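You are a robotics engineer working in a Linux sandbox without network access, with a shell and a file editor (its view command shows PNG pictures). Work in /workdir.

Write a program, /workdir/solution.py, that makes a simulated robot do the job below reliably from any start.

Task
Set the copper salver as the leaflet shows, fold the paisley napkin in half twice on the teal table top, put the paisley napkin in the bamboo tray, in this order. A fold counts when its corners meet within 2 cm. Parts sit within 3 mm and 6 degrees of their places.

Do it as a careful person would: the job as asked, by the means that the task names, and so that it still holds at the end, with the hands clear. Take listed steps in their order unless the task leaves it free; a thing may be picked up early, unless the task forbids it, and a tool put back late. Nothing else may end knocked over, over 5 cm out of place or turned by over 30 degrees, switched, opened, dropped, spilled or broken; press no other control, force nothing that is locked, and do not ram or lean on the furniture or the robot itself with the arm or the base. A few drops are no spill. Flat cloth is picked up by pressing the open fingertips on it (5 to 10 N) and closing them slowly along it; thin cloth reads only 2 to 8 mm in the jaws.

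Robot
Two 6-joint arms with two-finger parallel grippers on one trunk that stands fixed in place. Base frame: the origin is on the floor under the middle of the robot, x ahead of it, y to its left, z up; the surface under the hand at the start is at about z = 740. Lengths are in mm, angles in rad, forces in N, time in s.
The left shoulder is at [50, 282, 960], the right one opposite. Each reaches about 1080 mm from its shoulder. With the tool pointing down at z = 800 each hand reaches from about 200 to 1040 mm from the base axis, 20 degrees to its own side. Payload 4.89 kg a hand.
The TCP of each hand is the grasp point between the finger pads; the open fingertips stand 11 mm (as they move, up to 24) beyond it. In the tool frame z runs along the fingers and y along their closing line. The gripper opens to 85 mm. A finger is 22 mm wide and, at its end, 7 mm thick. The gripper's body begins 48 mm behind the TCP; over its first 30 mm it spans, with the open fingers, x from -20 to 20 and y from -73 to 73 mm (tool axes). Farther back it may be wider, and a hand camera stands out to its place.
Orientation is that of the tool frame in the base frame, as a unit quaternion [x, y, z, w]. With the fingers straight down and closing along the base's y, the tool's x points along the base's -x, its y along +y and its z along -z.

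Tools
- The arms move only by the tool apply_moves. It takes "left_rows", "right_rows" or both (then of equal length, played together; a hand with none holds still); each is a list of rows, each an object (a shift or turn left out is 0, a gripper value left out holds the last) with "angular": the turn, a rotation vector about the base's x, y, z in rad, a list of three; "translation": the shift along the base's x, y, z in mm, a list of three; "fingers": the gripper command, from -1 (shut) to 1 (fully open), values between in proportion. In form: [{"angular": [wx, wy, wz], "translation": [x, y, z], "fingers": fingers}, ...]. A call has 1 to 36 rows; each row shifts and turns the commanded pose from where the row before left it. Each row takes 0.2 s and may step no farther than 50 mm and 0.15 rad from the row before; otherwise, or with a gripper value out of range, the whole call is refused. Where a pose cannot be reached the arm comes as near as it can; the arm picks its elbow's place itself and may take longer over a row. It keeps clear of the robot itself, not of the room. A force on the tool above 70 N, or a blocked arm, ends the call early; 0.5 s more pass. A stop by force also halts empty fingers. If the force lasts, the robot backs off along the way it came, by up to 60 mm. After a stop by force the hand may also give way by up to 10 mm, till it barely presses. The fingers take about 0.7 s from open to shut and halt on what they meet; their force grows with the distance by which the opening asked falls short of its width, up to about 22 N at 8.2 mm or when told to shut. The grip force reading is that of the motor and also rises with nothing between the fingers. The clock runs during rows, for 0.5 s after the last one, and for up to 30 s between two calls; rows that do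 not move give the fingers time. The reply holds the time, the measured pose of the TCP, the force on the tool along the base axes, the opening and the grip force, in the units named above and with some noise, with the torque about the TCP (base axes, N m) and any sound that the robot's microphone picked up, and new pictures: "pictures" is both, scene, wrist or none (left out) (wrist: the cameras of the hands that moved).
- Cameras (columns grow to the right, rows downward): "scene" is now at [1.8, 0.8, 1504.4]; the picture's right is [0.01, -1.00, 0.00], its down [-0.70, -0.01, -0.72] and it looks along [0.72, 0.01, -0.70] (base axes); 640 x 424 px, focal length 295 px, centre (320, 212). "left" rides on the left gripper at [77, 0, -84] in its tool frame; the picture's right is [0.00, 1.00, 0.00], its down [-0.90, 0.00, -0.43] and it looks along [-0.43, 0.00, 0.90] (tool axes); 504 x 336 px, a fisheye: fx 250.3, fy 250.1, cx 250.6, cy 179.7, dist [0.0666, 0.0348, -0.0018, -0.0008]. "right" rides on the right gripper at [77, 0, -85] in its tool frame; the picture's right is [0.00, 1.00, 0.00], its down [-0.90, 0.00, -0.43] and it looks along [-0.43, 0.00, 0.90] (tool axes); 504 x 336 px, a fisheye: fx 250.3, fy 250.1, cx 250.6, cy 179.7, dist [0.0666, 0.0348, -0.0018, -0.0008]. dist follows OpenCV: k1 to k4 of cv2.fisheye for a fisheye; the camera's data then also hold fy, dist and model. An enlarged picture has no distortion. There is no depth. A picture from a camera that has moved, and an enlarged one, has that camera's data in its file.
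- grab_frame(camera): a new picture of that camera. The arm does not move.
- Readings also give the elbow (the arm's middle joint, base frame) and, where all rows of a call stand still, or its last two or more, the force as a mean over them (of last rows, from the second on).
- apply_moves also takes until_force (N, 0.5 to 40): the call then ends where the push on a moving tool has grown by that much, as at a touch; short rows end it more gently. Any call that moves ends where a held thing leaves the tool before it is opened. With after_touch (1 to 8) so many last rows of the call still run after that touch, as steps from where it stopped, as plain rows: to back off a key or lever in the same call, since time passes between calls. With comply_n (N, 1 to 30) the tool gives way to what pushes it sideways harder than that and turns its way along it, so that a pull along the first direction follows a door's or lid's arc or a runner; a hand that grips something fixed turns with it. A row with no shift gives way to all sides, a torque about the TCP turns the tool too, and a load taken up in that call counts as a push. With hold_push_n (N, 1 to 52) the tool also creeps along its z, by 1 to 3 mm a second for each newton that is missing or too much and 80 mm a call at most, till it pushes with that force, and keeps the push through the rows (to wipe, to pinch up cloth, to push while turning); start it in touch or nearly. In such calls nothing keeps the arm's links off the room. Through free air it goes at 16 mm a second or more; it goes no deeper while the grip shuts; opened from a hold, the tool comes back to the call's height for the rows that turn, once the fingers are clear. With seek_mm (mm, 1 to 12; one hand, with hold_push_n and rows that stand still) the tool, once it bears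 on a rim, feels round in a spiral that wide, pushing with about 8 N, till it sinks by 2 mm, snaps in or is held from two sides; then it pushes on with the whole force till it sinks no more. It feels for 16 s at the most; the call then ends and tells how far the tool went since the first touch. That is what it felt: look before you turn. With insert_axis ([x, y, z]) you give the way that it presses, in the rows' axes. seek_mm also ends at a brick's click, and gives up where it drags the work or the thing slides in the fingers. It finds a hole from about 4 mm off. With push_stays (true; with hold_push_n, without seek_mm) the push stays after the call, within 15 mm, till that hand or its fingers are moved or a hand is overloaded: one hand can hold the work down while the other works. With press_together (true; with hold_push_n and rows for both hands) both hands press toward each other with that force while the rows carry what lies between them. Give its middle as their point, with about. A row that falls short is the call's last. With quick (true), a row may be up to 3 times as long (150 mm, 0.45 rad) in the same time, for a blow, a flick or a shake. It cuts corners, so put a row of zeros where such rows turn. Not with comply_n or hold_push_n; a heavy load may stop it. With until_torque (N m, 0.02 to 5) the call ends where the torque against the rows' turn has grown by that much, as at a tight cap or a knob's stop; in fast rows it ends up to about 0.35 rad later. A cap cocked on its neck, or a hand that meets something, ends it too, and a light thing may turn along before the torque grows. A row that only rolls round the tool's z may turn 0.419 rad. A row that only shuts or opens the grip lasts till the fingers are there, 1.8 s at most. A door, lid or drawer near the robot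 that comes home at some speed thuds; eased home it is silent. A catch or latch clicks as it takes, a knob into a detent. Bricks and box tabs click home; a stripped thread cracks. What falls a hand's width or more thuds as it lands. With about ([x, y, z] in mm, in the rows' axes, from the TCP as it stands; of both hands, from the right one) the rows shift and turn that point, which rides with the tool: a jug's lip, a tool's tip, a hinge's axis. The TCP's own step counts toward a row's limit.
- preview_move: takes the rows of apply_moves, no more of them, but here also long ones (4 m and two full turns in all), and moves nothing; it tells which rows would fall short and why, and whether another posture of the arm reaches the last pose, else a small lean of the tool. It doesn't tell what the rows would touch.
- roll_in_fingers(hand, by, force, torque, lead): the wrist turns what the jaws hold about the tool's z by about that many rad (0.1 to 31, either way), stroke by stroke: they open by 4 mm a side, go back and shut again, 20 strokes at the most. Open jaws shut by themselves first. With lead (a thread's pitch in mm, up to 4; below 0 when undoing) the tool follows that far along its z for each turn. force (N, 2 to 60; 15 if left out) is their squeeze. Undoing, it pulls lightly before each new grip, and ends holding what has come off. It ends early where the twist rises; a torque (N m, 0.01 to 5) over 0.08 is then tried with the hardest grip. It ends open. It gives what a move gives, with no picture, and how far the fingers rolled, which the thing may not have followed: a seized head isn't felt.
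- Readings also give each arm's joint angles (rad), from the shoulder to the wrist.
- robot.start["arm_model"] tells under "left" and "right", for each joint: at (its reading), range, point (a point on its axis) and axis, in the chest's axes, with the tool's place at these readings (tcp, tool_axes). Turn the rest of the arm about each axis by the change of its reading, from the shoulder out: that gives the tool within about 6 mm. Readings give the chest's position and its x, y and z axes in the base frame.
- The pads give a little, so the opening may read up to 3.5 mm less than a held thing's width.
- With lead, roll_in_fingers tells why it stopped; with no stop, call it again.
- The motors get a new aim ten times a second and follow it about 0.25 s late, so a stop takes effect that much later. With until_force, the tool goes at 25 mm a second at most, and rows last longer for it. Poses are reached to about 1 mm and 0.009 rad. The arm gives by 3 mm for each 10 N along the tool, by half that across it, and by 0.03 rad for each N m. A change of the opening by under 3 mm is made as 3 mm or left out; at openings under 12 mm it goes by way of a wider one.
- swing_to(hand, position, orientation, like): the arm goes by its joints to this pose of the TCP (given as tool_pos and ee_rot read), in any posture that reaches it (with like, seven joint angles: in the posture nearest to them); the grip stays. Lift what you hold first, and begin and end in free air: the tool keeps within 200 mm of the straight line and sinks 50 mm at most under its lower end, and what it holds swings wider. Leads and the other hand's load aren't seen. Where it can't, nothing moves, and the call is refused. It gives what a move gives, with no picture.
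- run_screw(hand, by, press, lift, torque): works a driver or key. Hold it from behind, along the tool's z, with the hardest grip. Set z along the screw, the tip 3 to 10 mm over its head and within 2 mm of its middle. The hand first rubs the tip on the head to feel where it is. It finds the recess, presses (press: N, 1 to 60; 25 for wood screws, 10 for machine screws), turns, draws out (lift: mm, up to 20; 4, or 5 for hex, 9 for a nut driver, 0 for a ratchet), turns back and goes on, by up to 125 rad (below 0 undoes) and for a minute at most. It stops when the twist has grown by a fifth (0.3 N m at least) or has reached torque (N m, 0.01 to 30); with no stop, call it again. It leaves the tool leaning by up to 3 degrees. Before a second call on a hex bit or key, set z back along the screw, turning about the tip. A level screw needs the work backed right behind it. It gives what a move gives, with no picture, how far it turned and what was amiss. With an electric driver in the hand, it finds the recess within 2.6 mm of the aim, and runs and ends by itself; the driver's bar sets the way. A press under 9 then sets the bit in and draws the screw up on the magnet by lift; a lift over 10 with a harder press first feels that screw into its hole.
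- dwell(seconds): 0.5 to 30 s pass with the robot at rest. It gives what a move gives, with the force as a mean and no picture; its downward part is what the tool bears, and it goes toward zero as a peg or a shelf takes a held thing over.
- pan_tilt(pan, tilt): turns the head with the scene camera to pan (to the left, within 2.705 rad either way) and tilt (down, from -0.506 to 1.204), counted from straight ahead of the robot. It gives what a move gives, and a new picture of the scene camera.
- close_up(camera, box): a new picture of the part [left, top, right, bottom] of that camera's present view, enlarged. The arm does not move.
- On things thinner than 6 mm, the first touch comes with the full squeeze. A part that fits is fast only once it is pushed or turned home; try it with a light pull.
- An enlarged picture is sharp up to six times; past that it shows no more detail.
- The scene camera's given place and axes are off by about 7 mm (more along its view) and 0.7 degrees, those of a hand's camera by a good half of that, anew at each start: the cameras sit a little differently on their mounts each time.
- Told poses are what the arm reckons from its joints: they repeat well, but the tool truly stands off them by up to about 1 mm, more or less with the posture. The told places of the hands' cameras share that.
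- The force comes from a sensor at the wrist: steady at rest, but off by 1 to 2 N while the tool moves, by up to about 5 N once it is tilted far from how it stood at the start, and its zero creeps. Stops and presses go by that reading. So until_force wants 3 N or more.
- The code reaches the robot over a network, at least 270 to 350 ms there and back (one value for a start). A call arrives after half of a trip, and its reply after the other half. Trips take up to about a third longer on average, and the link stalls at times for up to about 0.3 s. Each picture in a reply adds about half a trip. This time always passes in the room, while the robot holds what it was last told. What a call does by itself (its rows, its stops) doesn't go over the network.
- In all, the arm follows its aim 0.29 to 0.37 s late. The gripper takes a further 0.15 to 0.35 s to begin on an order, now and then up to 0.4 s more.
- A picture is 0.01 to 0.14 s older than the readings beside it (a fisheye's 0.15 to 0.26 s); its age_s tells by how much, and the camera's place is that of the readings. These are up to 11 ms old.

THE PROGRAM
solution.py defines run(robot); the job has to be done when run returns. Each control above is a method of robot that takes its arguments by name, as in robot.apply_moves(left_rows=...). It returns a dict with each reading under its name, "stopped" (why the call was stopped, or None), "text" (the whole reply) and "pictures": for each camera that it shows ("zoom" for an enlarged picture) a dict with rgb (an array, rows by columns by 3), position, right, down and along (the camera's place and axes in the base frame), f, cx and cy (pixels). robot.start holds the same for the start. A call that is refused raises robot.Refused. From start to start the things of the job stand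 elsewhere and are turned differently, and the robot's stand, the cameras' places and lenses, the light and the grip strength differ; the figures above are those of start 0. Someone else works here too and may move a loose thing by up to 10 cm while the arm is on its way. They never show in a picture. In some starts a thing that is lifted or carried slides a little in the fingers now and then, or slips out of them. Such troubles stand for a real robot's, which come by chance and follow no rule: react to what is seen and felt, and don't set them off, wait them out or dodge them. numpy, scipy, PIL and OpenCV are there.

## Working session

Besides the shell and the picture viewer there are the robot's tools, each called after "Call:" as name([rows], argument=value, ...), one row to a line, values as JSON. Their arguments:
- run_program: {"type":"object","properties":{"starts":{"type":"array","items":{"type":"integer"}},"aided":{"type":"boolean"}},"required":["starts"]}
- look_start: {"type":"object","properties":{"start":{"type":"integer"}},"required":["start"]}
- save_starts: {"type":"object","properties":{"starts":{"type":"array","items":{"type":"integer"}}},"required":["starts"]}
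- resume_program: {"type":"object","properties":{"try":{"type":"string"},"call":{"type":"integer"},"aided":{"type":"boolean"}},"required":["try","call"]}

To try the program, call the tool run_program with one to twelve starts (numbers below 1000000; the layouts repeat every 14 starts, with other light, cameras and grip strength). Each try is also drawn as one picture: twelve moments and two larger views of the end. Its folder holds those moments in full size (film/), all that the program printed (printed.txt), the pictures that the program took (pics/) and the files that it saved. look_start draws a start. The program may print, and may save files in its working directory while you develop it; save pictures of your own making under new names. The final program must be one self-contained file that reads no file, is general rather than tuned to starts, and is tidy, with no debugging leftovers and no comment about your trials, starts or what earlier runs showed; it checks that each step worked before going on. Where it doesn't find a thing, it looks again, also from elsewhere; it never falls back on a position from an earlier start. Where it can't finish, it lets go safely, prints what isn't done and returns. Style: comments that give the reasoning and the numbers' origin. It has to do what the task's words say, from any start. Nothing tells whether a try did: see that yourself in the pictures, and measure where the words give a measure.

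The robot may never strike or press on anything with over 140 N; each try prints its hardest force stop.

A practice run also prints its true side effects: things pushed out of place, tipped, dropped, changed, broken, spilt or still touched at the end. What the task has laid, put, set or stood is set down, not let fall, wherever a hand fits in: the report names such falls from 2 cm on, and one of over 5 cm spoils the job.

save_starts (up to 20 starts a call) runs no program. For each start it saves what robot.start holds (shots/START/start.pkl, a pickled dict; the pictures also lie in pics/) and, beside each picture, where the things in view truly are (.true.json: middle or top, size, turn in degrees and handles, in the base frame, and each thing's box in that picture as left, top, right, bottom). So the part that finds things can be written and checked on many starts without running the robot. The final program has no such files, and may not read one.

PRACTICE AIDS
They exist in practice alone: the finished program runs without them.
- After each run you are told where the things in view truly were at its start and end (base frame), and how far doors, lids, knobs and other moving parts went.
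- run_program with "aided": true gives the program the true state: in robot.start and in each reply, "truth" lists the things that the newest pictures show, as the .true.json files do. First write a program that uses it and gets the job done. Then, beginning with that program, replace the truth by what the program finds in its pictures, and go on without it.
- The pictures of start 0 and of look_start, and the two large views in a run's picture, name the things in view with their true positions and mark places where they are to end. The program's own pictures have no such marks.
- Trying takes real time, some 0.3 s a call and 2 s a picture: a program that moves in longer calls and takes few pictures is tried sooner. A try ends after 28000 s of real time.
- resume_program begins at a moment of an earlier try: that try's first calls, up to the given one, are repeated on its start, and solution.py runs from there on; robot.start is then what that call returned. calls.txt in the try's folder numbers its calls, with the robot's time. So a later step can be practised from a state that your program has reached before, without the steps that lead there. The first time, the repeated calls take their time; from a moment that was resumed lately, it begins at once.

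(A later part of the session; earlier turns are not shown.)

```bash
cd /workdir && ls && ls dev src && wc -l src/*.py && cat dev/mk.sh
```

```text
dev
m0.png
m1.png
m2.png
pics
runs
shots
solution.py
src
start0
dev:
best0.npy
best1.npy
best10.npy
best11.npy
best12.npy
best13.npy
best2.npy
best3.npy
best4.npy
best5.npy
best6.npy
best7.npy
best8.npy
best9.npy
cl.py
clh.py
dbg.py
ds.py
e1.py
e2.py
e3.py
e4.py
e5.py
e6.py
err0.npy
err1.npy
err10.npy
err11.npy
err12.npy
err13.npy
err2.npy
err3.npy
err4.npy
err5.npy
err6.npy
err7.npy
err8.npy
err9.npy
f1.py
f2.py
full.py
fz.sh
g1.py
g2.py
g3.py
g4.py
g5.py
g6.py
geo.py
h1.py
h2.py
h3.py
lay.py
lib0.py
mk.sh
mont.py
multi.py
p1.py
pm.py
rp.py
show.py
src_032
src_042
sum.py
t1.py
traycases.pkl
var.py
x1.py
x2.py
x3.py
x4.py
x4run.py
x5.py
x5run.py
x6.py
xh.py

src:
a_head.py
b_view.py
c_find.py
d_rig.py
e_tea.py
f_cloth.py
z_run.py
   92 src/a_head.py
  261 src/b_view.py
  212 src/c_find.py
  199 src/d_rig.py
  490 src/e_tea.py
  398 src/f_cloth.py
   71 src/z_run.py
 1723 total
#!/bin/sh
# usage: dev/mk.sh [extra dev files]  -> solution.py
cd /workdir; cat src/*.py "$@" > solution.py; python3 -c "import solution"; rm -rf __pycache__
```

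```bash
cd /workdir && cat src/a_head.py src/b_view.py src/c_find.py
```

```text
"""Set the tea salver, fold the napkin twice and put it in the tray.

Lengths are in mm and angles in rad, in the robot's base frame, unless said otherwise.
"""
import copy
from collections import Counter
from contextlib import suppress
from dataclasses import dataclass

import cv2
import numpy as np
from scipy import ndimage
from scipy.optimize import least_squares
from scipy.spatial.transform import Rotation

TABLE = 740.0                       # height of the table top
UP = np.array([0.0, 0.0, 1.0])


class Trouble(Exception):
    """A step did not come off; the text says what was seen or felt."""


class Lost(Trouble):
    """What was in the fingers has left them."""


# ---------------------------------------------------------------- geometry

def turn(vector):
    """Rotation matrix (or matrices) of a rotation vector."""
    return Rotation.from_rotvec(vector).as_matrix()


def level_turn(angle):
    return turn([0, 0, angle])[:2, :2]


def turn_between(first, second):
    """Rotation vector that takes one orientation into another."""
    return Rotation.from_matrix(second @ first.T).as_rotvec()


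def pointing_down(yaw=0.0, lean=0.0):
    """Tool orientation. At yaw 0 the jaws close along y and the camera is on the robot's
    side; a lean turns the fingertips away from the camera, about the closing line."""
    return turn([0, 0, yaw]) @ turn([0, -lean, 0]) @ np.diag([-1.0, 1.0, -1.0])


def lean_of(axis):
    """Rotation vector of the least turn that takes the vertical into this axis."""
    normal = np.cross(UP, axis)
    return normal / (length(normal) + 1e-12) * np.arctan2(length(normal), axis[2])


def leaning(axis):
    return turn(lean_of(axis))


def heading(angle):
    return np.stack([np.cos(angle), np.sin(angle)], -1)


def bearing(vector):
    return np.arctan2(vector[..., 1], vector[..., 0])


def wrapped(angle):
    return (angle + np.pi) % (2 * np.pi) - np.pi


def length(vector):
    return np.linalg.norm(vector, axis=-1)


def unit(vector):
    return vector / length(vector)[..., None]


def at(place, height):
    return np.array([place[0], place[1], height], float)


def steps(half, step):
    """Evenly spaced values from -half to half, with zero among them."""
    count = int(round(half / step))
    return np.arange(-count, count + 1) * step


def lattice(*axes):
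    return np.stack(np.meshgrid(*axes, indexing="ij"), -1).reshape(-1, len(axes))


# ---------------------------------------------------------------- pictures

class View:
    """A picture with its camera; it maps between pixels and the base frame."""

    def __init__(self, picture, tool=np.eye(3), error=np.zeros(6)):
        self.rgb = picture["rgb"]
        self.focal = np.array([picture["f"], picture.get("fy", picture["f"])])
        self.centre = np.array([picture["cx"], picture["cy"]], float)
        self.bend = [*picture["dist"][::-1], 1] if picture.get("dist") is not None else None
        self.tool = tool
        self.told = (np.array(picture["position"], float),
                     np.array([picture["right"], picture["down"], picture["along"]], float))
        self.correct(error)
        self._edges = {}

    def correct(self, error):
        """Apply the mounting error: a shift and a turn, both in the tool's axes."""
        self.eye = self.told[0] + self.tool @ error[:3]
        self.axes = self.told[1] @ turn(self.tool @ error[3:]).T

    def pixel(self, points):
        local = (points - self.eye) @ self.axes.T
        if self.bend is None:
            return self.centre + self.focal * local[..., :2] / np.maximum(local[..., 2:], 1e-3)
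        radius = length(local[..., :2]) + 1e-9
        angle = np.arctan2(radius, local[..., 2])
        scale = angle * np.polyval(self.bend, angle ** 2) / radius
        return self.centre + self.focal * local[..., :2] * scale[..., None]

    def point(self, pixels, height):
        """Where the rays through these pixels meet a level plane."""
        flat = (pixels - self.centre) / self.focal
        depth = np.ones_like(flat[..., :1])
        if self.bend is not None:
            radius = length(flat)[..., None] + 1e-9
            angle = radius
            for _ in range(15):
                angle = (angle + radius / np.polyval(self.bend, angle ** 2)) / 2
            depth = radius / np.tan(angle)
        ray = np.concatenate([flat, depth], -1) @ self.axes
        return self.eye + ray * (height - self.eye[2]) / ray[..., 2:]

    def shows(self, points, margin=2):
        pixels = self.pixel(points)
        size = np.array(self.rgb.shape[1::-1])
        return ((pixels > margin) & (pixels < size - 1 - margin)).all(-1)

    def sample(self, points, image=None):
        return look_up(self.rgb if image is None else image, self.pixel(points))

    def recoloured(self, image):
        """The same view with another image in place of the picture."""
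        other = copy.copy(self)
        other.rgb, other._edges = image, {}
        return other

    def edges(self, near, blur):
        """The picture's edge field, blurred by so many mm at the distance of a point."""
        sigma = max(0.7, round(blur * self.focal[0] / length(near - self.eye) * 4) / 4)
        if sigma not in self._edges:
            self._edges[sigma] = edge_field(self.rgb, sigma)
        return self._edges[sigma]


def look_up(image, pixels):
    """Bilinear values of an image at pixels of any shape; zero outside it."""
    count = pixels.size // 2
    grid = np.zeros((-(-count // 1024) * 1024, 2), np.float32)      # remap wants a 2-D map
    grid[:count] = np.clip(pixels.reshape(-1, 2), -9, 9999)
    values = cv2.remap(image, grid.reshape(-1, 1024, 2), None, cv2.INTER_LINEAR)
    values = values.reshape(len(grid), -1)[:count].astype(np.float32)
    return values.reshape(pixels.shape[:-1] + image.shape[2:])


def level_grid(low, high, height, step=1.0):
    """Points of a level rectangle; the first index runs along x and the second along y."""
    xs, ys = (np.arange(low[i], high[i] + step / 2, step) for i in (0, 1))
    return np.stack(np.broadcast_arrays(xs[:, None], ys[None, :], float(height)), -1)


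def edge_field(rgb, sigma):
    """Colour edges as (cos 2a, sin 2a) of their normal a, near 1 long on a clear edge.

    The doubled angle ignores which side is brighter, and dividing by the contrast round
    about makes teal on teal count as much as white on black. The floor in the divisor,
    a step of about 3 % in brightness, keeps the grain from counting.
    """
    image = cv2.GaussianBlur(np.log(rgb.astype(np.float32) + 20), (0, 0), sigma)
    across, down = (cv2.Sobel(image, -1, *order) * (sigma / 8) for order in ((1, 0), (0, 1)))
    xx, yy, xy = (across ** 2).sum(-1), (down ** 2).sum(-1), (across * down).sum(-1)
    size = np.sqrt(xx + yy) + 1e-6
    standing_out = size / (cv2.GaussianBlur(size, (0, 0), 3 * sigma) + 0.006)
    weight = np.tanh(np.maximum(standing_out - 0.6, 0))
    return np.dstack([xx - yy, 2 * xy]) * (weight / size ** 2)[..., None]


def contrast(rgb, first, second):
    """How much one colour channel outweighs another, whatever the brightness."""
    first, second = (np.asarray(rgb, np.float32)[..., channel] for channel in (first, second))
    return (first - second) / (first + second + 10)


def coolness(rgb):
    """About +0.25 on the teal table, 0 on grey and white, below -0.3 on gold and copper."""
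    return contrast(rgb, 2, 0)


def redness(rgb):
    """About -0.25 on the teal table, 0 on cream and on the floor, over 0.3 on red and copper."""
    return contrast(rgb, 0, 1)


def blueness(rgb):
    """About 0.03 on the teal table, 0.15 on the blue print, -0.06 on cream and -0.2 on bamboo."""
    return contrast(rgb, 2, 1)


def ground_colour(rgb):
    """The colour that a print is made on: that of the lightest fifth."""
    return np.median(rgb[rgb[..., 1] >= np.percentile(rgb[..., 1], 80)], 0)


class Outline:
    """The visible edges of a thing, as points with their tangents in its own frame."""

    def __init__(self, circles=(), lines=()):
        """Circles are (x, y, z, radius, side); side +1 or -1 keeps only the half towards or
        away from the camera, for an edge that the thing itself hides elsewhere."""
        rows = []
        for x, y, z, radius, side in circles:
            for c, s in heading(np.linspace(0, 2 * np.pi, 24 + int(radius), endpoint=False)):
                rows.append([x + radius * c, y + radius * s, z, -s, c, 0, side * c, side * s, 0])
        for start, end in np.array(lines, float).reshape(-1, 2, 3):
            for point in np.linspace(start, end, 2 + int(length(end - start) / 4)):
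                rows.append([*point, *unit(end - start), 0, 0, 0])
        self.points, self.tangents, self.facing = np.split(np.array(rows), 3, axis=1)

    def match(self, views, places, turns, blur):
        """For each pose, how well the outline lies on the pictures' edges (0 to about 1)."""
        back = np.swapaxes(turns, -1, -2)
        points = places[:, None] + self.points @ back
        total = 0
        for view in views:
            pixels = view.pixel(points)
            du, dv = np.moveaxis(unit(view.pixel(points + 0.1 * self.tangents @ back) - pixels + 1e-9), -1, 0)
            field = look_up(view.edges(places.mean(0), blur), pixels)
            along = field[..., 0] * (dv * dv - du * du) - field[..., 1] * 2 * du * dv
            seen = ((self.facing @ back) * (view.eye - points)).sum(-1) >= 0
            total = total + (along * seen).sum(-1) / np.maximum(seen.sum(-1), 0.7 * seen.shape[-1])
        return total / len(views)

    def fit(self, views, place, rotation, freedoms, grain=1.0, keep=4):
        """Search round a pose for the best match; the freedoms come from shift and pivot.
        The best few poses of the full lattice, whose step is about grain mm, are each refined
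        by a pattern search, since rims give side peaks one wall thickness apart."""
        ways, halves, step, costs = (np.array(column, float) for column in zip(*freedoms))

        def poses(amounts):
            moves = amounts @ ways
            return place + moves[:, :3], turn(moves[:, 3:]) @ rotation

        def scores(amounts, blur):
            matches = [self.match(views, *poses(chunk), blur)
                       for chunk in np.array_split(amounts, 1 + len(amounts) // 1000)]
            return np.concatenate(matches) - abs(amounts) @ costs

        axes = list(map(steps, halves, step))
        amounts = lattice(*axes)
        coarse = scores(amounts, 0.7 * grain).reshape([len(axis) for axis in axes])
        peaks = np.where(coarse == ndimage.maximum_filter(coarse, 3), coarse, -1).ravel()
        pattern = lattice(*[[0, -1, 1]] * len(step)) * step
        best = (-1, None)
        for amount in amounts[np.argsort(-peaks)[:keep]]:
            for fineness in (0.5 * grain, 0.3, 0.1):
                for _ in range(12):
                    nearby = amount + pattern * fineness / grain
                    tried = scores(nearby, max(fineness, 0.3))
                    amount = nearby[tried.argmax()]
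                    if tried.argmax() == 0:
                        break
            best = max(best, (tried.max(), amount), key=lambda pair: pair[0])
        places, turns = poses(best[1][None])
        return float(self.match(views, places, turns, 0.3)[0]), places[0], turns[0]


def shift(direction, half, step=1.0, cost=0.0):
    """A freedom to move by up to half mm either way; cost is the score it forfeits per mm."""
    return (*direction, 0, 0, 0), half, step, cost


def pivot(axis, half, step, cost=0.0):
    """The same for a turn, in rad."""
    return (0, 0, 0, *axis), half, step, cost


def best_rectangle(share, grid, size, band=None):
    """Where a rectangle of this size covers most of a mask and leaves least of it just outside:
    score (1 at best), middle and yaw. With a band, only so broad a frame of it counts."""
    step = grid[1, 0, 0] - grid[0, 0, 0]
    axis = steps(length(np.array(size)) / 2 + 25, step)
    spots = lattice(axis, axis)
    best = (-1, None, None)
    for yaw in np.radians(np.arange(-45, 45, 3)):
        beyond = (abs(spots @ level_turn(yaw)) - np.array(size) / 2).max(-1)
        inside, outside = (beyond < 0) & (beyond > -(band or 1e9)), (beyond > 4) & (beyond < 22)
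        kernel = (inside / inside.sum() - outside / outside.sum()).reshape(len(axis), -1)
        score = cv2.filter2D(share.astype(np.float32), -1, kernel, borderType=cv2.BORDER_CONSTANT)
        peak = np.unravel_index(score.argmax(), score.shape)
        best = max(best, (float(score[peak]), grid[peak][:2], yaw), key=lambda one: one[0])
    return best


def mounting_error(views, middle, half):
    """The hand camera's error on its mount, from several views of the flat napkin.

    Patches of the print are matched between the views; the error is that shift and turn
    of the camera for which all rays to one patch meet in one point of the table.
    """
    grid = level_grid(middle - half, middle + half, TABLE + 1, 0.5)
    flats = []
    for view in views:
        grey = cv2.GaussianBlur(view.sample(grid).mean(-1), (0, 0), 1.5)
        flats.append(grey / (cv2.GaussianBlur(grey, (0, 0), 15) + 5))
    patch, roam = 24, 50            # half a 24 mm patch, sought within 25 mm (in half mm)
    reach = patch + roam
    inner = np.zeros(grid.shape[:2], np.uint8)
    inner[reach:-reach, reach:-reach] = 1
    corners = cv2.goodFeaturesToTrack(flats[0], 120, 0.05, 16, mask=inner)
    found = []
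    for number, (col, row) in enumerate([] if corners is None else corners[:, 0].astype(int)):
        wanted = flats[0][row - patch:row + patch + 1, col - patch:col + patch + 1]
        for index, (view, flat) in enumerate(zip(views, flats)):
            likeness = cv2.matchTemplate(flat[row - reach:row + reach + 1, col - reach:col + reach + 1],
                                         wanted, cv2.TM_CCOEFF_NORMED)
            i, j = np.unravel_index(likeness.argmax(), likeness.shape)
            if likeness[i, j] > 0.88 and 0 < i < 2 * roam and 0 < j < 2 * roam:
                offset = [k - roam + (a - c) / (2 * (a - 2 * b + c) - 1e-9) for k, (a, b, c)
                          in ((i, likeness[i - 1:i + 2, j]), (j, likeness[i, j - 1:j + 2]))]
                found.append([index, number, *view.pixel(grid[row, col] + at(offset, 0) / 2)])
    found = np.array(found).reshape(-1, 4)
    which, patches = found[:, :2].astype(int).T
    if np.bincount(which, minlength=len(views)).min() < 10:
        raise Trouble("too little of the napkin's print was seen to calibrate a hand camera")

    def misses(error):
        points = np.zeros((len(found), 2))
        for index, view in enumerate(views):
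            view.correct(error)
            points[which == index] = view.point(found[which == index, 2:], TABLE + 1)[:, :2]
        means = np.stack([np.bincount(patches, column) for column in points.T], -1)
        return (points - means[patches] / np.bincount(patches)[patches, None]).ravel()

    result = least_squares(misses, np.zeros(6), loss="soft_l1", f_scale=0.3,
                           x_scale=[1, 1, 1, 0.005, 0.005, 0.005])
    # The mounts are told to within some 4 mm and half a degree; far more is a false fit.
    if np.median(abs(result.fun)) > 0.5 or length(result.x[:3]) > 16 or length(result.x[3:]) > 0.04:
        raise Trouble("the views of the napkin do not agree")
    return result.x


# ---------------------------------------------------------------- the tea set: what it looks like

@dataclass(frozen=True, eq=False)
class Kind:
    """A sort of part; its frame has the origin in the middle of the rim (a lid's: of the disc)."""
    name: str
    radius: float       # of the rim
    rim: float          # height of the rim over the foot
    top: float          # height of the highest point over the foot
    seat: float         # height of the foot over the table once the part is in its place
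    grip: float         # height of the TCP over the foot when the part is held
    width: float        # between the jaws
    outline: Outline


# Sizes measured in rectified close-ups. Each grip lets the fingertips overlap the part by
# 14 mm (knob) to 30 mm, and keeps them above the salver's edge or the holder's rim.
POT = Kind("sugar pot", 29, 40, 40, 4, 34, 58, Outline([(0, 0, 0, 29, 0), (0, 0, 0, 26.9, 0)]))
LID = Kind("lid", 29, 10, 31, 37, 41, 16, Outline([(0, 0, 0, 29, 0), (0, 0, 19, 8, 0)]))
HOLDER = Kind("glass holder", 25.8, 40, 40, 4, 35, 51, Outline([(0, 0, 0, 25.8, 0), (0, 0, 0, 23.8, 0)]))
GLASS = Kind("glass", 27, 80, 80, 14, 72, 53,
             Outline([(0, 0, 0, 27, 0), (0, 0, 0, 24.9, 0), (0, 0, -3.7, 26.6, 1), (0, 0, -3.3, 24.8, -1)]))
KINDS = (POT, LID, HOLDER, GLASS)
HANDLE = 44.0       # a holder's handle ends this far from its axis

# A glass on its side also shows its flanks, here as (radius, height): a flare over a straight body.
FLANK = [(26.6, -4), (23, -17), (21.3, -32), (22, -60), (21.5, -79)]
FALLEN = Outline([(0, 0, 0, 27, 0), (0, 0, -3.7, 26.6, 1), (0, 0, -80, 21, 1)],
                 [[(0, side * radius, z) for radius, z in ends] for ends in zip(FLANK, FLANK[1:]) for side in (-1, 1)])

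# The salver's frame: x towards the single far ring, z = 0 on the table. Its edge is a bead
# 11 mm up; the rings stand 10 mm up. The leaflet's steps, as (kind, ring), put the pot in the
# far ring and the holders in the two near ones, with their handles to the right. Of each pair
# the right one comes first, so that nothing has to be carried over the other.
SALVER_HALF = np.array([80.0, 95.0])
RINGS = np.array([[36.0, 0.0], [-32.0, -45.0], [-32.0, 45.0]])
STEPS = [(POT, 0), (LID, 0), (HOLDER, 1), (HOLDER, 2), (GLASS, 1), (GLASS, 2)]
HANDLE_TURN = -np.pi / 2
SALVER = Outline(lines=[((side * 79.7, -76, 10.5), (side * 79.7, 76, 10.5)) for side in (-1, 1)]
                 + [((-61, side * 94.7, 10.5), (61, side * 94.7, 10.5)) for side in (-1, 1)])


@dataclass(eq=False)
class Part:
    kind: Kind
    place: np.ndarray               # middle of the rim
    axis: np.ndarray                # unit vector from the foot to the rim
    handle: np.ndarray = None       # a holder's: unit vector from the axis to the handle

    @property
    def foot(self):
        return self.place - self.kind.rim * self.axis

    @property
    def tilt(self):
        return float(np.arccos(np.clip(self.axis[2], -1, 1)))


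@dataclass
class Salver:
    middle: np.ndarray
    yaw: float

    def spot(self, offset):
        return self.middle + np.asarray(offset) @ level_turn(self.yaw).T

    def distance(self, places):
        """From its edge; zero on it."""
        local = (places - self.middle) @ level_turn(self.yaw)
        return length(np.maximum(abs(local) - SALVER_HALF, 0))


def is_copper(rgb):
    """Copper is a deep orange; the bamboo and the gold rims have far more green in them."""
    return (coolness(rgb) < -0.3) & (rgb[..., 1] < 0.68 * rgb[..., 0].astype(float))


def looks_like(kind, view, place, axis=UP):
    """Tell the round things apart by their colours, inside the rim and on it."""
    def ring(radii):
        spots = heading(np.linspace(0, 2 * np.pi, 48, endpoint=False))[:, None] * np.array(radii)[:, None]
        return coolness(view.sample(place + spots @ leaning(axis)[:, :2].T))

    low, middle, high = np.percentile(ring(np.arange(3, kind.radius - 5, 2)), [15, 50, 85])
    rim = ring(kind.radius - np.array([0.5, 1.0, 1.5]))
    if kind is POT:         # white sugar in a teal rim
        return -0.3 < low < 0.12 and np.median(rim.max(-1)) > 0.15
    if kind is LID:         # teal all over
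        return middle > 0.15 and np.median(rim.max(-1)) > 0.12
    if kind is HOLDER:      # bare metal
        return middle > -0.35 and high < 0.15 and np.median(rim) < 0.15
    gold = np.median(rim.min(-1))
    return gold < min(0.05, middle - 0.1) or (gold < -0.2 and middle > -0.55)


def round_things(views, kind, low, high, slack=0.0):
    """Circles of a kind's rim in a rectangle, at the height of a part that stands on the table:
    (score, place, clearest view), best first. Slack, in mm, admits parts that lean."""
    grid = level_grid(low, high, TABLE + kind.rim + 4 * slack)
    axis = steps(kind.radius + 6, 1.0)
    spots = lattice(axis, axis)
    radii = [kind.radius] if kind is LID else [kind.radius + 0.2, kind.radius - 2.3]
    ring = sum(np.exp(-0.5 * ((length(spots) - radius) / (0.6 + slack / 2)) ** 2) for radius in radii)
    kernels = (heading(2 * bearing(spots[:, ::-1])) * ring[:, None] / ring.sum()).reshape(len(axis), -1, 2)
    maps = []
    for view in views:
        field = edge_field(view.sample(grid), 0.8 + slack / 2) * view.shows(grid, 4)[..., None]
        score = sum(cv2.filter2D(field[..., i], -1, kernels[..., i]) for i in (0, 1))
        maps.append(ndimage.maximum_filter(score, 3))
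    # Views must agree on a circle, which tells its height; but the fingers or a glass may
    # hide it in some, so the best two decide. They may differ by 2 mm from the arm's own error.
    score = cv2.GaussianBlur(np.sort(maps, 0)[-2:].mean(0), (0, 0), 0.7)
    rows, cols = np.nonzero((score == ndimage.maximum_filter(score, 15)) & (score > 0.18))
    found = []
    for i, j in zip(rows, cols):
        clearest = np.argsort([-one[i, j] for one in maps])[:2]        # glare may spoil the colours in one
        fitting = [views[index] for index in clearest if looks_like(kind, views[index], grid[i, j])]
        if fitting:
            found.append((float(score[i, j]) - 0.04 * (len(clearest) - len(fitting)), grid[i, j], fitting[0]))
    return sorted(found, key=lambda one: -one[0])


def rims_on_edge(views, low, high):
    """Where in a rectangle the rim of a fallen glass may be: (score, place, yaw of its axis), best
    first. Most views must show a thin warm line all along the upper half of an upright circle."""
    grid = level_grid(low, high, TABLE + GLASS.radius, 3)
    lines = [cv2.morphologyEx(np.clip(-coolness(view.rgb), -0.3, 0.3), cv2.MORPH_TOPHAT, np.ones((9, 9))) for view in views]
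    lines = [cv2.GaussianBlur(one, (0, 0), 1.5) for one in lines]
    yaws = np.arange(0, np.pi, 0.15)
    scores = np.zeros((len(yaws), *grid.shape[:2]))
    for score, yaw in zip(scores, yaws):
        for up, aside in 26 * heading(np.linspace(-1.8, 1.8, 9)):
            points = grid + at(aside * heading(yaw + np.pi / 2), up)
            score += np.median([view.sample(points, one) for view, one in zip(views, lines)], 0)
    best = scores.max(0)
    rows, cols = np.nonzero((best == ndimage.maximum_filter(best, 15)) & (best > 0.3))
    return sorted(((best[i, j], grid[i, j], yaws[scores[:, i, j].argmax()]) for i, j in zip(rows, cols)),
                  key=lambda one: -one[0])


def find_handle(view, place, axis, expected=None):
    """The direction of a holder's handle: a grey wire, 4 mm thick, that leaves the rim
    2 mm under its top and runs level for 14 mm. None if no direction stands out."""
    frame = leaning(axis)
    angles = np.radians(np.arange(0, 360, 0.5))
    out, aside = (heading(angles + quarter) @ frame[:, :2].T for quarter in (0, np.pi / 2))
    wire = place - 2 * axis + out[:, None] * np.arange(28.5, 40)[:, None]

    def greyness(offset):
        return np.exp(-(coolness(view.sample(wire + offset * aside[:, None])) / 0.14) ** 2).mean(-1)

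    score = (greyness(-0.8) + greyness(0.8)) / 2 - np.maximum(greyness(-6), greyness(6)) / 2
    flanks = Outline(lines=[((28, side, -2), (39, side, -2)) for side in (-1.9, 1.9)])
    score += flanks.match([view], np.tile(place, (len(angles), 1)), frame @ turn(angles[:, None] * UP), 0.4)
    score = ndimage.gaussian_filter1d(score, 3, mode="wrap")
    if expected is not None:
        score[out @ expected < np.cos(0.45)] = 0
    best = score.argmax()
    rival = score[abs(wrapped(angles - angles[best])) > 0.4].max()
    return out[best] if score[best] > max(0.55, rival + 0.15) else None


def fit_standing(kind, views, guess, span, axis=UP):
    """Score and Part for a rim at the guessed height and lean, within span mm of the guess."""
    freedoms = [shift((1, 0, 0), span), shift((0, 1, 0), span)]
    score, place, _ = kind.outline.fit(views, guess, leaning(axis), freedoms)
    return score, Part(kind, place, axis)


def fit_leaning(kind, views, guess, span):
    """Score and Part for a rim that may lean by 30 degrees. It takes views from two sides:
    one view of a circle fits two leans equally well."""
    freedoms = [shift((1, 0, 0), span, 2), shift((0, 1, 0), span, 2), shift(UP, 9, 3),
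                pivot((1, 0, 0), 0.45, 0.15), pivot((0, 1, 0), 0.45, 0.15)]
    score, place, rotation = kind.outline.fit(views, guess, np.eye(3), freedoms, grain=2, keep=10)
    return score, Part(kind, place, rotation[:, 2])


def fit_fallen(views, guess, yaw):
    """Score and Part for a glass that lies with its axis near that yaw, maybe with an end on the salver."""
    freedoms = [shift((1, 0, 0), 8, 2), shift((0, 1, 0), 8, 2), shift(UP, 6, 3), pivot(UP, 0.3, 0.1),
                pivot(at(heading(yaw + np.pi / 2), 0), 0.2, 0.1)]
    score, place, rotation = FALLEN.fit(views, guess + 4 * UP, turn(yaw * UP) @ turn([0, np.pi / 2, 0]), freedoms, grain=2)
    return score, Part(GLASS, place, rotation[:, 2])


def fit_held(view, expected, jaws):
    """Score and Part for a part in the jaws. The flat pads leave it free to slide between
    them, down by as much as they overlap it, and to swing about their closing line; of the
    lid they hide too much to tell a swing. Weight pulls it straight down, so the rest is
    believed only if the picture is much the clearer for it."""
    kind = expected.kind
    depth = 8 if kind is LID else 16
    freedoms = [shift(np.cross(jaws, UP), 7, cost=0.025), shift(UP, depth + 2), shift(jaws, 1, cost=0.04)]
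    if kind is not LID:
        freedoms.append(pivot(jaws, 0.24, 0.08, cost=0.3))
    score, place, rotation = kind.outline.fit([view], expected.place - (depth - 3) * UP, leaning(expected.axis), freedoms)
    return score, Part(kind, place, rotation[:, 2])


def fit_salver(views, guess, span):
    """Score and Salver, by its outer edge: the rings' shine changes with the view, while
    copper against teal is plain from everywhere."""
    plain = [view.recoloured(100 + 200 * np.clip(coolness(view.rgb), -0.45, 0.1)[..., None].repeat(2, -1))
             for view in views]
    grain = max(1.0, span / 6)
    freedoms = [shift((1, 0, 0), span, grain), shift((0, 1, 0), span, grain), pivot(UP, span / 120, grain / 80)]
    score, place, rotation = SALVER.fit(plain, at(guess.middle, TABLE), turn([0, 0, guess.yaw]),
                                        freedoms, grain=grain, keep=2)
    return score, Salver(place[:2], float(bearing(rotation[:, 0])))
```

```bash
cd /workdir && cat src/d_rig.py src/z_run.py
```

```text
# ---------------------------------------------------------------- the robot

SIDE = {"left": 1, "right": -1}
OPEN = 85.0
CLEAR = TABLE + 140         # TCP height from which the fingertips pass 20 mm over a seated glass
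CAMERA = np.array([77.0, 0.0, -84.0])       # a hand camera's place in the tool frame
CREAM = np.array([1.055, 1.0, 0.905])       # the napkin's ground colour, averaged over many cameras
STILL = {"translation": [0, 0, 0]}


def arm_plane(hand, place, rotation):
    """Bearing of the plane in which the arm bends, and the wrist's place in that plane.

    The numbers are those of robot.start["arm_model"]: the arm turns about an upright axis at
    (60, +-420), its shoulder is 960 up, and the wrist, 242 behind the TCP, is 134 to the side.
    """
    wrist = place - 242 * rotation[..., 2] - np.array([60, 420 * SIDE[hand], 960])
    spread = np.maximum(length(wrist[..., :2]), 135)
    angle = bearing(wrist) + SIDE[hand] * np.arcsin(134 / spread)
    return angle, np.stack([np.sqrt(spread ** 2 - 134 ** 2), wrist[..., 2]], -1)


def roll_of(hand, place, rotation):
    """The wrist's roll: the tool's yaw, counted from the arm's plane."""
    x, z = -rotation[..., 0], -rotation[..., 2]
    level = x[..., :2] - z[..., :2] * (x[..., 2] / (1 + z[..., 2]))[..., None]     # lean taken out
    return wrapped(bearing(level) - arm_plane(hand, place, rotation)[0])


def reachable(hand, place, rotation):
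    """Upper arm and forearm make 817 mm, and a last link of 100 mm stands square to the tool.
    12 mm of the stretch and 0.2 rad of the roll's 3.05 are kept in reserve."""
    angle, wrist = arm_plane(hand, place, rotation)
    outward = (rotation[..., :2, 2] * heading(angle)).sum(-1)
    link = unit(np.stack(np.broadcast_arrays(-rotation[..., 2, 2], outward), -1))
    return (length(wrist - 100 * link) < 805) & (abs(roll_of(hand, place, rotation)) < 2.85)


def within_reach(hand, place, rotation):
    """The place, drawn level towards the arm as far as is needed to reach it."""
    inward = at(unit(np.array([60, 420 * SIDE[hand]]) - place[:2]), 0)
    places = place + np.arange(0, 400, 5)[:, None] * inward
    return places[reachable(hand, places, rotation).argmax()]


def parked(hand):
    """In front of the table and to the side, where the arm hides nothing from the other cameras."""
    return np.array([480.0, 520 * SIDE[hand], 1000]), pointing_down()


def fingertip(width):
    """How far the fingertips stand beyond the TCP; they swing on an arc (measured by touch)."""
    return float(np.interp(width, [0, 30, 40, 50, 60, 72, 85], [25, 24.5, 23.5, 22, 20.5, 17, 11]))


def gripper_points(width):
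    """Points on the outside of the gripper, in the tool frame: pads, links, body and camera."""
    half, tip = width / 2, fingertip(width)
    rows = [(11, half, tip), (11, half + 8, tip), (11, half + 11, tip - 20), (14, half + 20, tip - 36),
            (18, half + 30, tip - 50), (20, max(half + 30, 62), -48), (20, 74, -62), (38, 0, -62)]
    points = [(x * i, y * j, z) for x, y, z in rows for i in (-1, 0, 1) for j in (-1, 1)]
    points += [(x, y, z) for x, z in ((60, -64), (80, -64), (102, -76), (-58, -70)) for y in (-25, 0, 25)]
    return np.array(points, float)


class Rig:
    """The robot's controls, in terms of poses to go to and places to look at."""

    def __init__(self, robot):
        self.robot = robot
        self.now = robot.start
        self.error = {hand: np.zeros(6) for hand in SIDE}
        self.gains = {hand: np.ones(3) for hand in SIDE}
        self.mount = {hand: (robot.start["pictures"][hand], self.place(hand), self.rotation(hand))
                      for hand in SIDE}

    def place(self, hand):
        return np.array(self.now[hand + "_tool_pos"], float)

    def rotation(self, hand):
        return Rotation.from_quat(self.now[hand + "_ee_rot"]).as_matrix()

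    def width(self, hand):
        return self.now[hand + "_width"]

    def play(self, rows, **options):
        """Play rows for one hand or both, 36 to a call; returns why they were stopped, if so."""
        count = max(map(len, rows.values()))
        rows = {hand + "_rows": own + [STILL] * (count - len(own)) for hand, own in rows.items()}
        for first in range(0, count, 36):
            try:
                self.now = self.robot.apply_moves(**{name: own[first:first + 36] for name, own in rows.items()},
                                                  **options)
            except self.robot.Refused as reason:
                raise Trouble(f"a move was refused: {reason}")
            if self.now["stopped"]:
                break
        return self.now["stopped"]

    def legs(self, hand, poses):
        """From the present pose through the given (place, rotation) ones, each as place, lean and
        yaw; None keeps a value. The yaw is counted so that the wrist stays within its range."""
        place, rotation = self.place(hand), self.rotation(hand)
        legs = []
        for new_place, new_rotation in [(None, None), *poses]:
            place = place if new_place is None else np.array(new_place, float)
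            rotation = rotation if new_rotation is None else new_rotation
            yaw = arm_plane(hand, place, rotation)[0] + roll_of(hand, place, rotation)
            legs.append([*place, *lean_of(-rotation[:, 2]), yaw])
        return np.array(legs)

    def move(self, ways, step=40.0, width=None, strict=True):
        """Take each hand named in ways through its poses, both in step, at most so many mm a row.
        Says whether they got there; if strict, a stop or an end off the mark is Trouble."""
        legs = {hand: self.legs(hand, poses) for hand, poses in ways.items()}
        changes = [np.diff(own, axis=0) for own in legs.values()]
        needs = [np.maximum(length(one[:, :3]) / step, (length(one[:, 3:6]) + abs(one[:, 6])) / 0.14) for one in changes]
        counts = np.ceil(np.max(needs, 0) + 1e-6).astype(int)
        rows = {}
        for hand, own in legs.items():
            track = np.vstack([own[:1]] + [np.linspace(a, b, n + 1)[1:] for a, b, n in zip(own, own[1:], counts)])
            turns = [turn(one[3:6]) @ pointing_down(one[6]) for one in track]
            rows[hand] = [{"translation": offset.tolist(), "angular": turn_between(a, b).tolist()}
                          for offset, a, b in zip(np.diff(track[:, :3], axis=0), turns, turns[1:])] + [STILL]
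            if width is not None:
                rows[hand][0]["fingers"] = width / OPEN * 2 - 1
        problem = self.play(rows)
        for hand, own in legs.items():
            miss = self.legs(hand, [])[0] - own[-1]
            if not problem and (length(miss[:3]) > 5 or length(miss[3:]) > 0.06):
                problem = f"the {hand} hand ended {length(miss[:3]):.0f} mm off its aim"
        if problem and (strict or self.now["stopped"]):
            raise (Lost if "left the tool" in problem else Trouble)(problem)
        return not problem

    def go(self, hand, place=None, rotation=None, **options):
        return self.move({hand: [(place, rotation)]}, **options)

    def travel(self, aims, width=None):
        """Empty hands to these (place, rotation) poses, by way of a height clear of everything."""
        for strict in (False, True):    # a pose on the way may be out of reach and leave the end short
            ways = {}
            for hand, (place, rotation) in aims.items():
                here = self.place(hand)
                above = within_reach(hand, at(here, max(here[2], CLEAR)), self.rotation(hand))
                ways[hand] = [(above, None), (at(place, max(place[2], CLEAR)), rotation), (place, None)]
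            if self.move(ways, width=width, strict=strict):
                return

    def sink(self, hand, depth, step, force):
        """Straight down, ending at a touch; says whether something ended it early."""
        count = max(1, int(np.ceil(depth / step)))
        return bool(self.play({hand: [{"translation": [0, 0, -depth / count]}] * count}, until_force=force))

    def jaws(self, hands, width):
        """The fingers need up to 0.75 s to begin and 0.7 s for their whole stroke."""
        self.play({hand: [{"fingers": min(width / OPEN * 2 - 1, 1)}] + [STILL] * 3 for hand in hands})

    def park(self, hands=tuple(SIDE)):
        self.travel({hand: parked(hand) for hand in hands})

    def look(self, hand):
        return self.view_of(hand, self.robot.grab_frame(camera=hand)["pictures"][hand])

    def view_of(self, hand, picture):
        balanced = np.clip(picture["rgb"] * self.gains[hand], 0, 255).astype(np.float32)
        return View(picture, self.rotation(hand), self.error[hand]).recoloured(balanced)

    def look_closely(self, hand, place, radius):
        """An enlarged picture of a ball of this radius, from a hand's camera."""
        picture, old_place, old_rotation = self.mount[hand]
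        back = old_rotation @ self.rotation(hand).T         # the camera rides on the tool
        view = View(picture, old_rotation, self.error[hand])
        spot = old_place + back @ (place - self.place(hand))
        size = np.array(view.rgb.shape[1::-1])
        half = np.clip(view.focal[0] * radius / length(spot - view.eye), 42, size.min() / 2)
        middle = np.clip(view.pixel(spot), half, size - half)
        box = [int(edge) for edge in (*(middle - half), *(middle + half))]
        return self.view_of(hand, self.robot.close_up(camera=hand, box=box)["pictures"]["zoom"])

    def calibrate(self, hand, middle):
        """Find a hand camera's mounting error and its colour cast over the napkin's print.

        The error is some 4 mm, more than the rings' play. To tell a shift from a turn the same
        patch must be seen in different parts of the picture, from different heights and yaws.
        """
        views = []
        for yaw, height, ahead, aside in ((0, 170, -20, 0), (0, 150, -10, -100), (0, 150, 50, 0),
                                          (0, 150, -10, 100), (0, 260, -60, 0), (0, 100, -10, 0),
                                          (1.3, 130, -10, 0), (2.5, 140, -10, 0)):
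            yaw *= -SIDE[hand]
            place = at(middle + ahead * heading(yaw) + aside * heading(yaw + np.pi / 2), TABLE + height)
            self.go(hand, within_reach(hand, place, pointing_down(yaw)), pointing_down(yaw), width=OPEN)
            views.append(self.look(hand))
        self.error[hand] = mounting_error(views, middle, 110)
        cream = ground_colour(views[0].sample(level_grid(middle - 50, middle + 50, TABLE)))
        self.gains[hand] = self.gains[hand] * CREAM * cream[1] / cream



# ---------------------------------------------------------------- the job

@dataclass
class Table:
    near: float         # x of the edge towards the robot
    left: float         # y of the edge on the robot's left


def layout_in(view):
    """The table, the salver and the middles of the napkin and the tray, to a few cm."""
    grid = level_grid((400, -1100), (1400, 1000), TABLE, 4)
    rgb = view.sample(grid)
    teal = ndimage.binary_opening(is_teal(rgb), iterations=2)
    top = patch_with_most(teal, teal)
    if not top.any():
        raise Trouble("the teal table was not seen")
    hull = cv2.convexHull(np.argwhere(top)[:, ::-1].astype(np.int32))
    top = cv2.fillConvexPoly(np.zeros(top.shape, np.uint8), hull, 1) > 0
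    # The table's front face, 30 mm of teal under the edge, looks like 22 mm more of the top.
    table = Table(np.percentile(grid[top][:, 0], 0.5) + 22, np.percentile(grid[top][:, 1], 99.7))
    score, middle, yaw = best_rectangle(is_copper(rgb) & top, grid, 2 * SALVER_HALF)
    if score < 0.3:
        raise Trouble("the salver was not seen")
    grey = np.log(rgb.mean(-1) + 20)
    busy = ndimage.uniform_filter(abs(grey - ndimage.uniform_filter(grey, 3)), 3) > 0.03
    score, napkin, _ = best_rectangle(busy & top & ~teal, grid, (FLAT, FLAT), 60)
    if score < 0.2:
        raise Trouble("the napkin was not seen")
    score, tray, _ = best_rectangle(top & ~teal & (grid[..., 1] < napkin[1] - FLAT / 2), grid, (TRAY, TRAY))
    if score < 0.3:
        raise Trouble("the tray was not seen")
    return table, Salver(middle, yaw), napkin, tray


def get_ready(rig, hand):
    """Look over the table with the head and calibrate a hand's camera; returns the layout.
    Each new attempt turns the head another way and uses another part of the napkin's print."""
    for pan, tilt, spot in ((0, 0.75, (-75, 70)), (0.15, 0.6, (-75, 30)), (-0.15, 0.9, (-30, 70))):
        rig.park()
        try:
            layout = layout_in(View(rig.robot.pan_tilt(pan=pan, tilt=tilt)["pictures"]["scene"]))
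            rig.calibrate(hand, layout[2] + np.array(spot) * [1, SIDE[hand]])
            return layout
        except Trouble as trouble:
            problem = trouble
            print(f"Again: {problem}")
    raise problem


def run(robot):
    rig = Rig(robot)
    to_do = ["set the salver", "fold the napkin in half", "fold it in half again", "put it in the tray"]
    try:
        table, salver, _, _ = get_ready(rig, TEA)
        tea = TeaSet(rig, table, salver)
        tea.set_all()
        to_do.pop(0)
        table, _, middle, tray = get_ready(rig, CLOTH)
        napkin = Napkin(rig, table, tea.salver, middle, tray)
        for step in (napkin.fold_once, napkin.fold_again, napkin.lay_in_tray):
            step()
            to_do.pop(0)
        print("Done: the salver is set and the napkin lies folded twice in the tray.")
    except Trouble as trouble:
        print(f"Stopped, as {trouble}. Not done: {'; '.join(to_do)}.")
    try:
        rig.park()
    except Trouble as trouble:
        print(f"The hands could not be drawn back, as {trouble}.")
```

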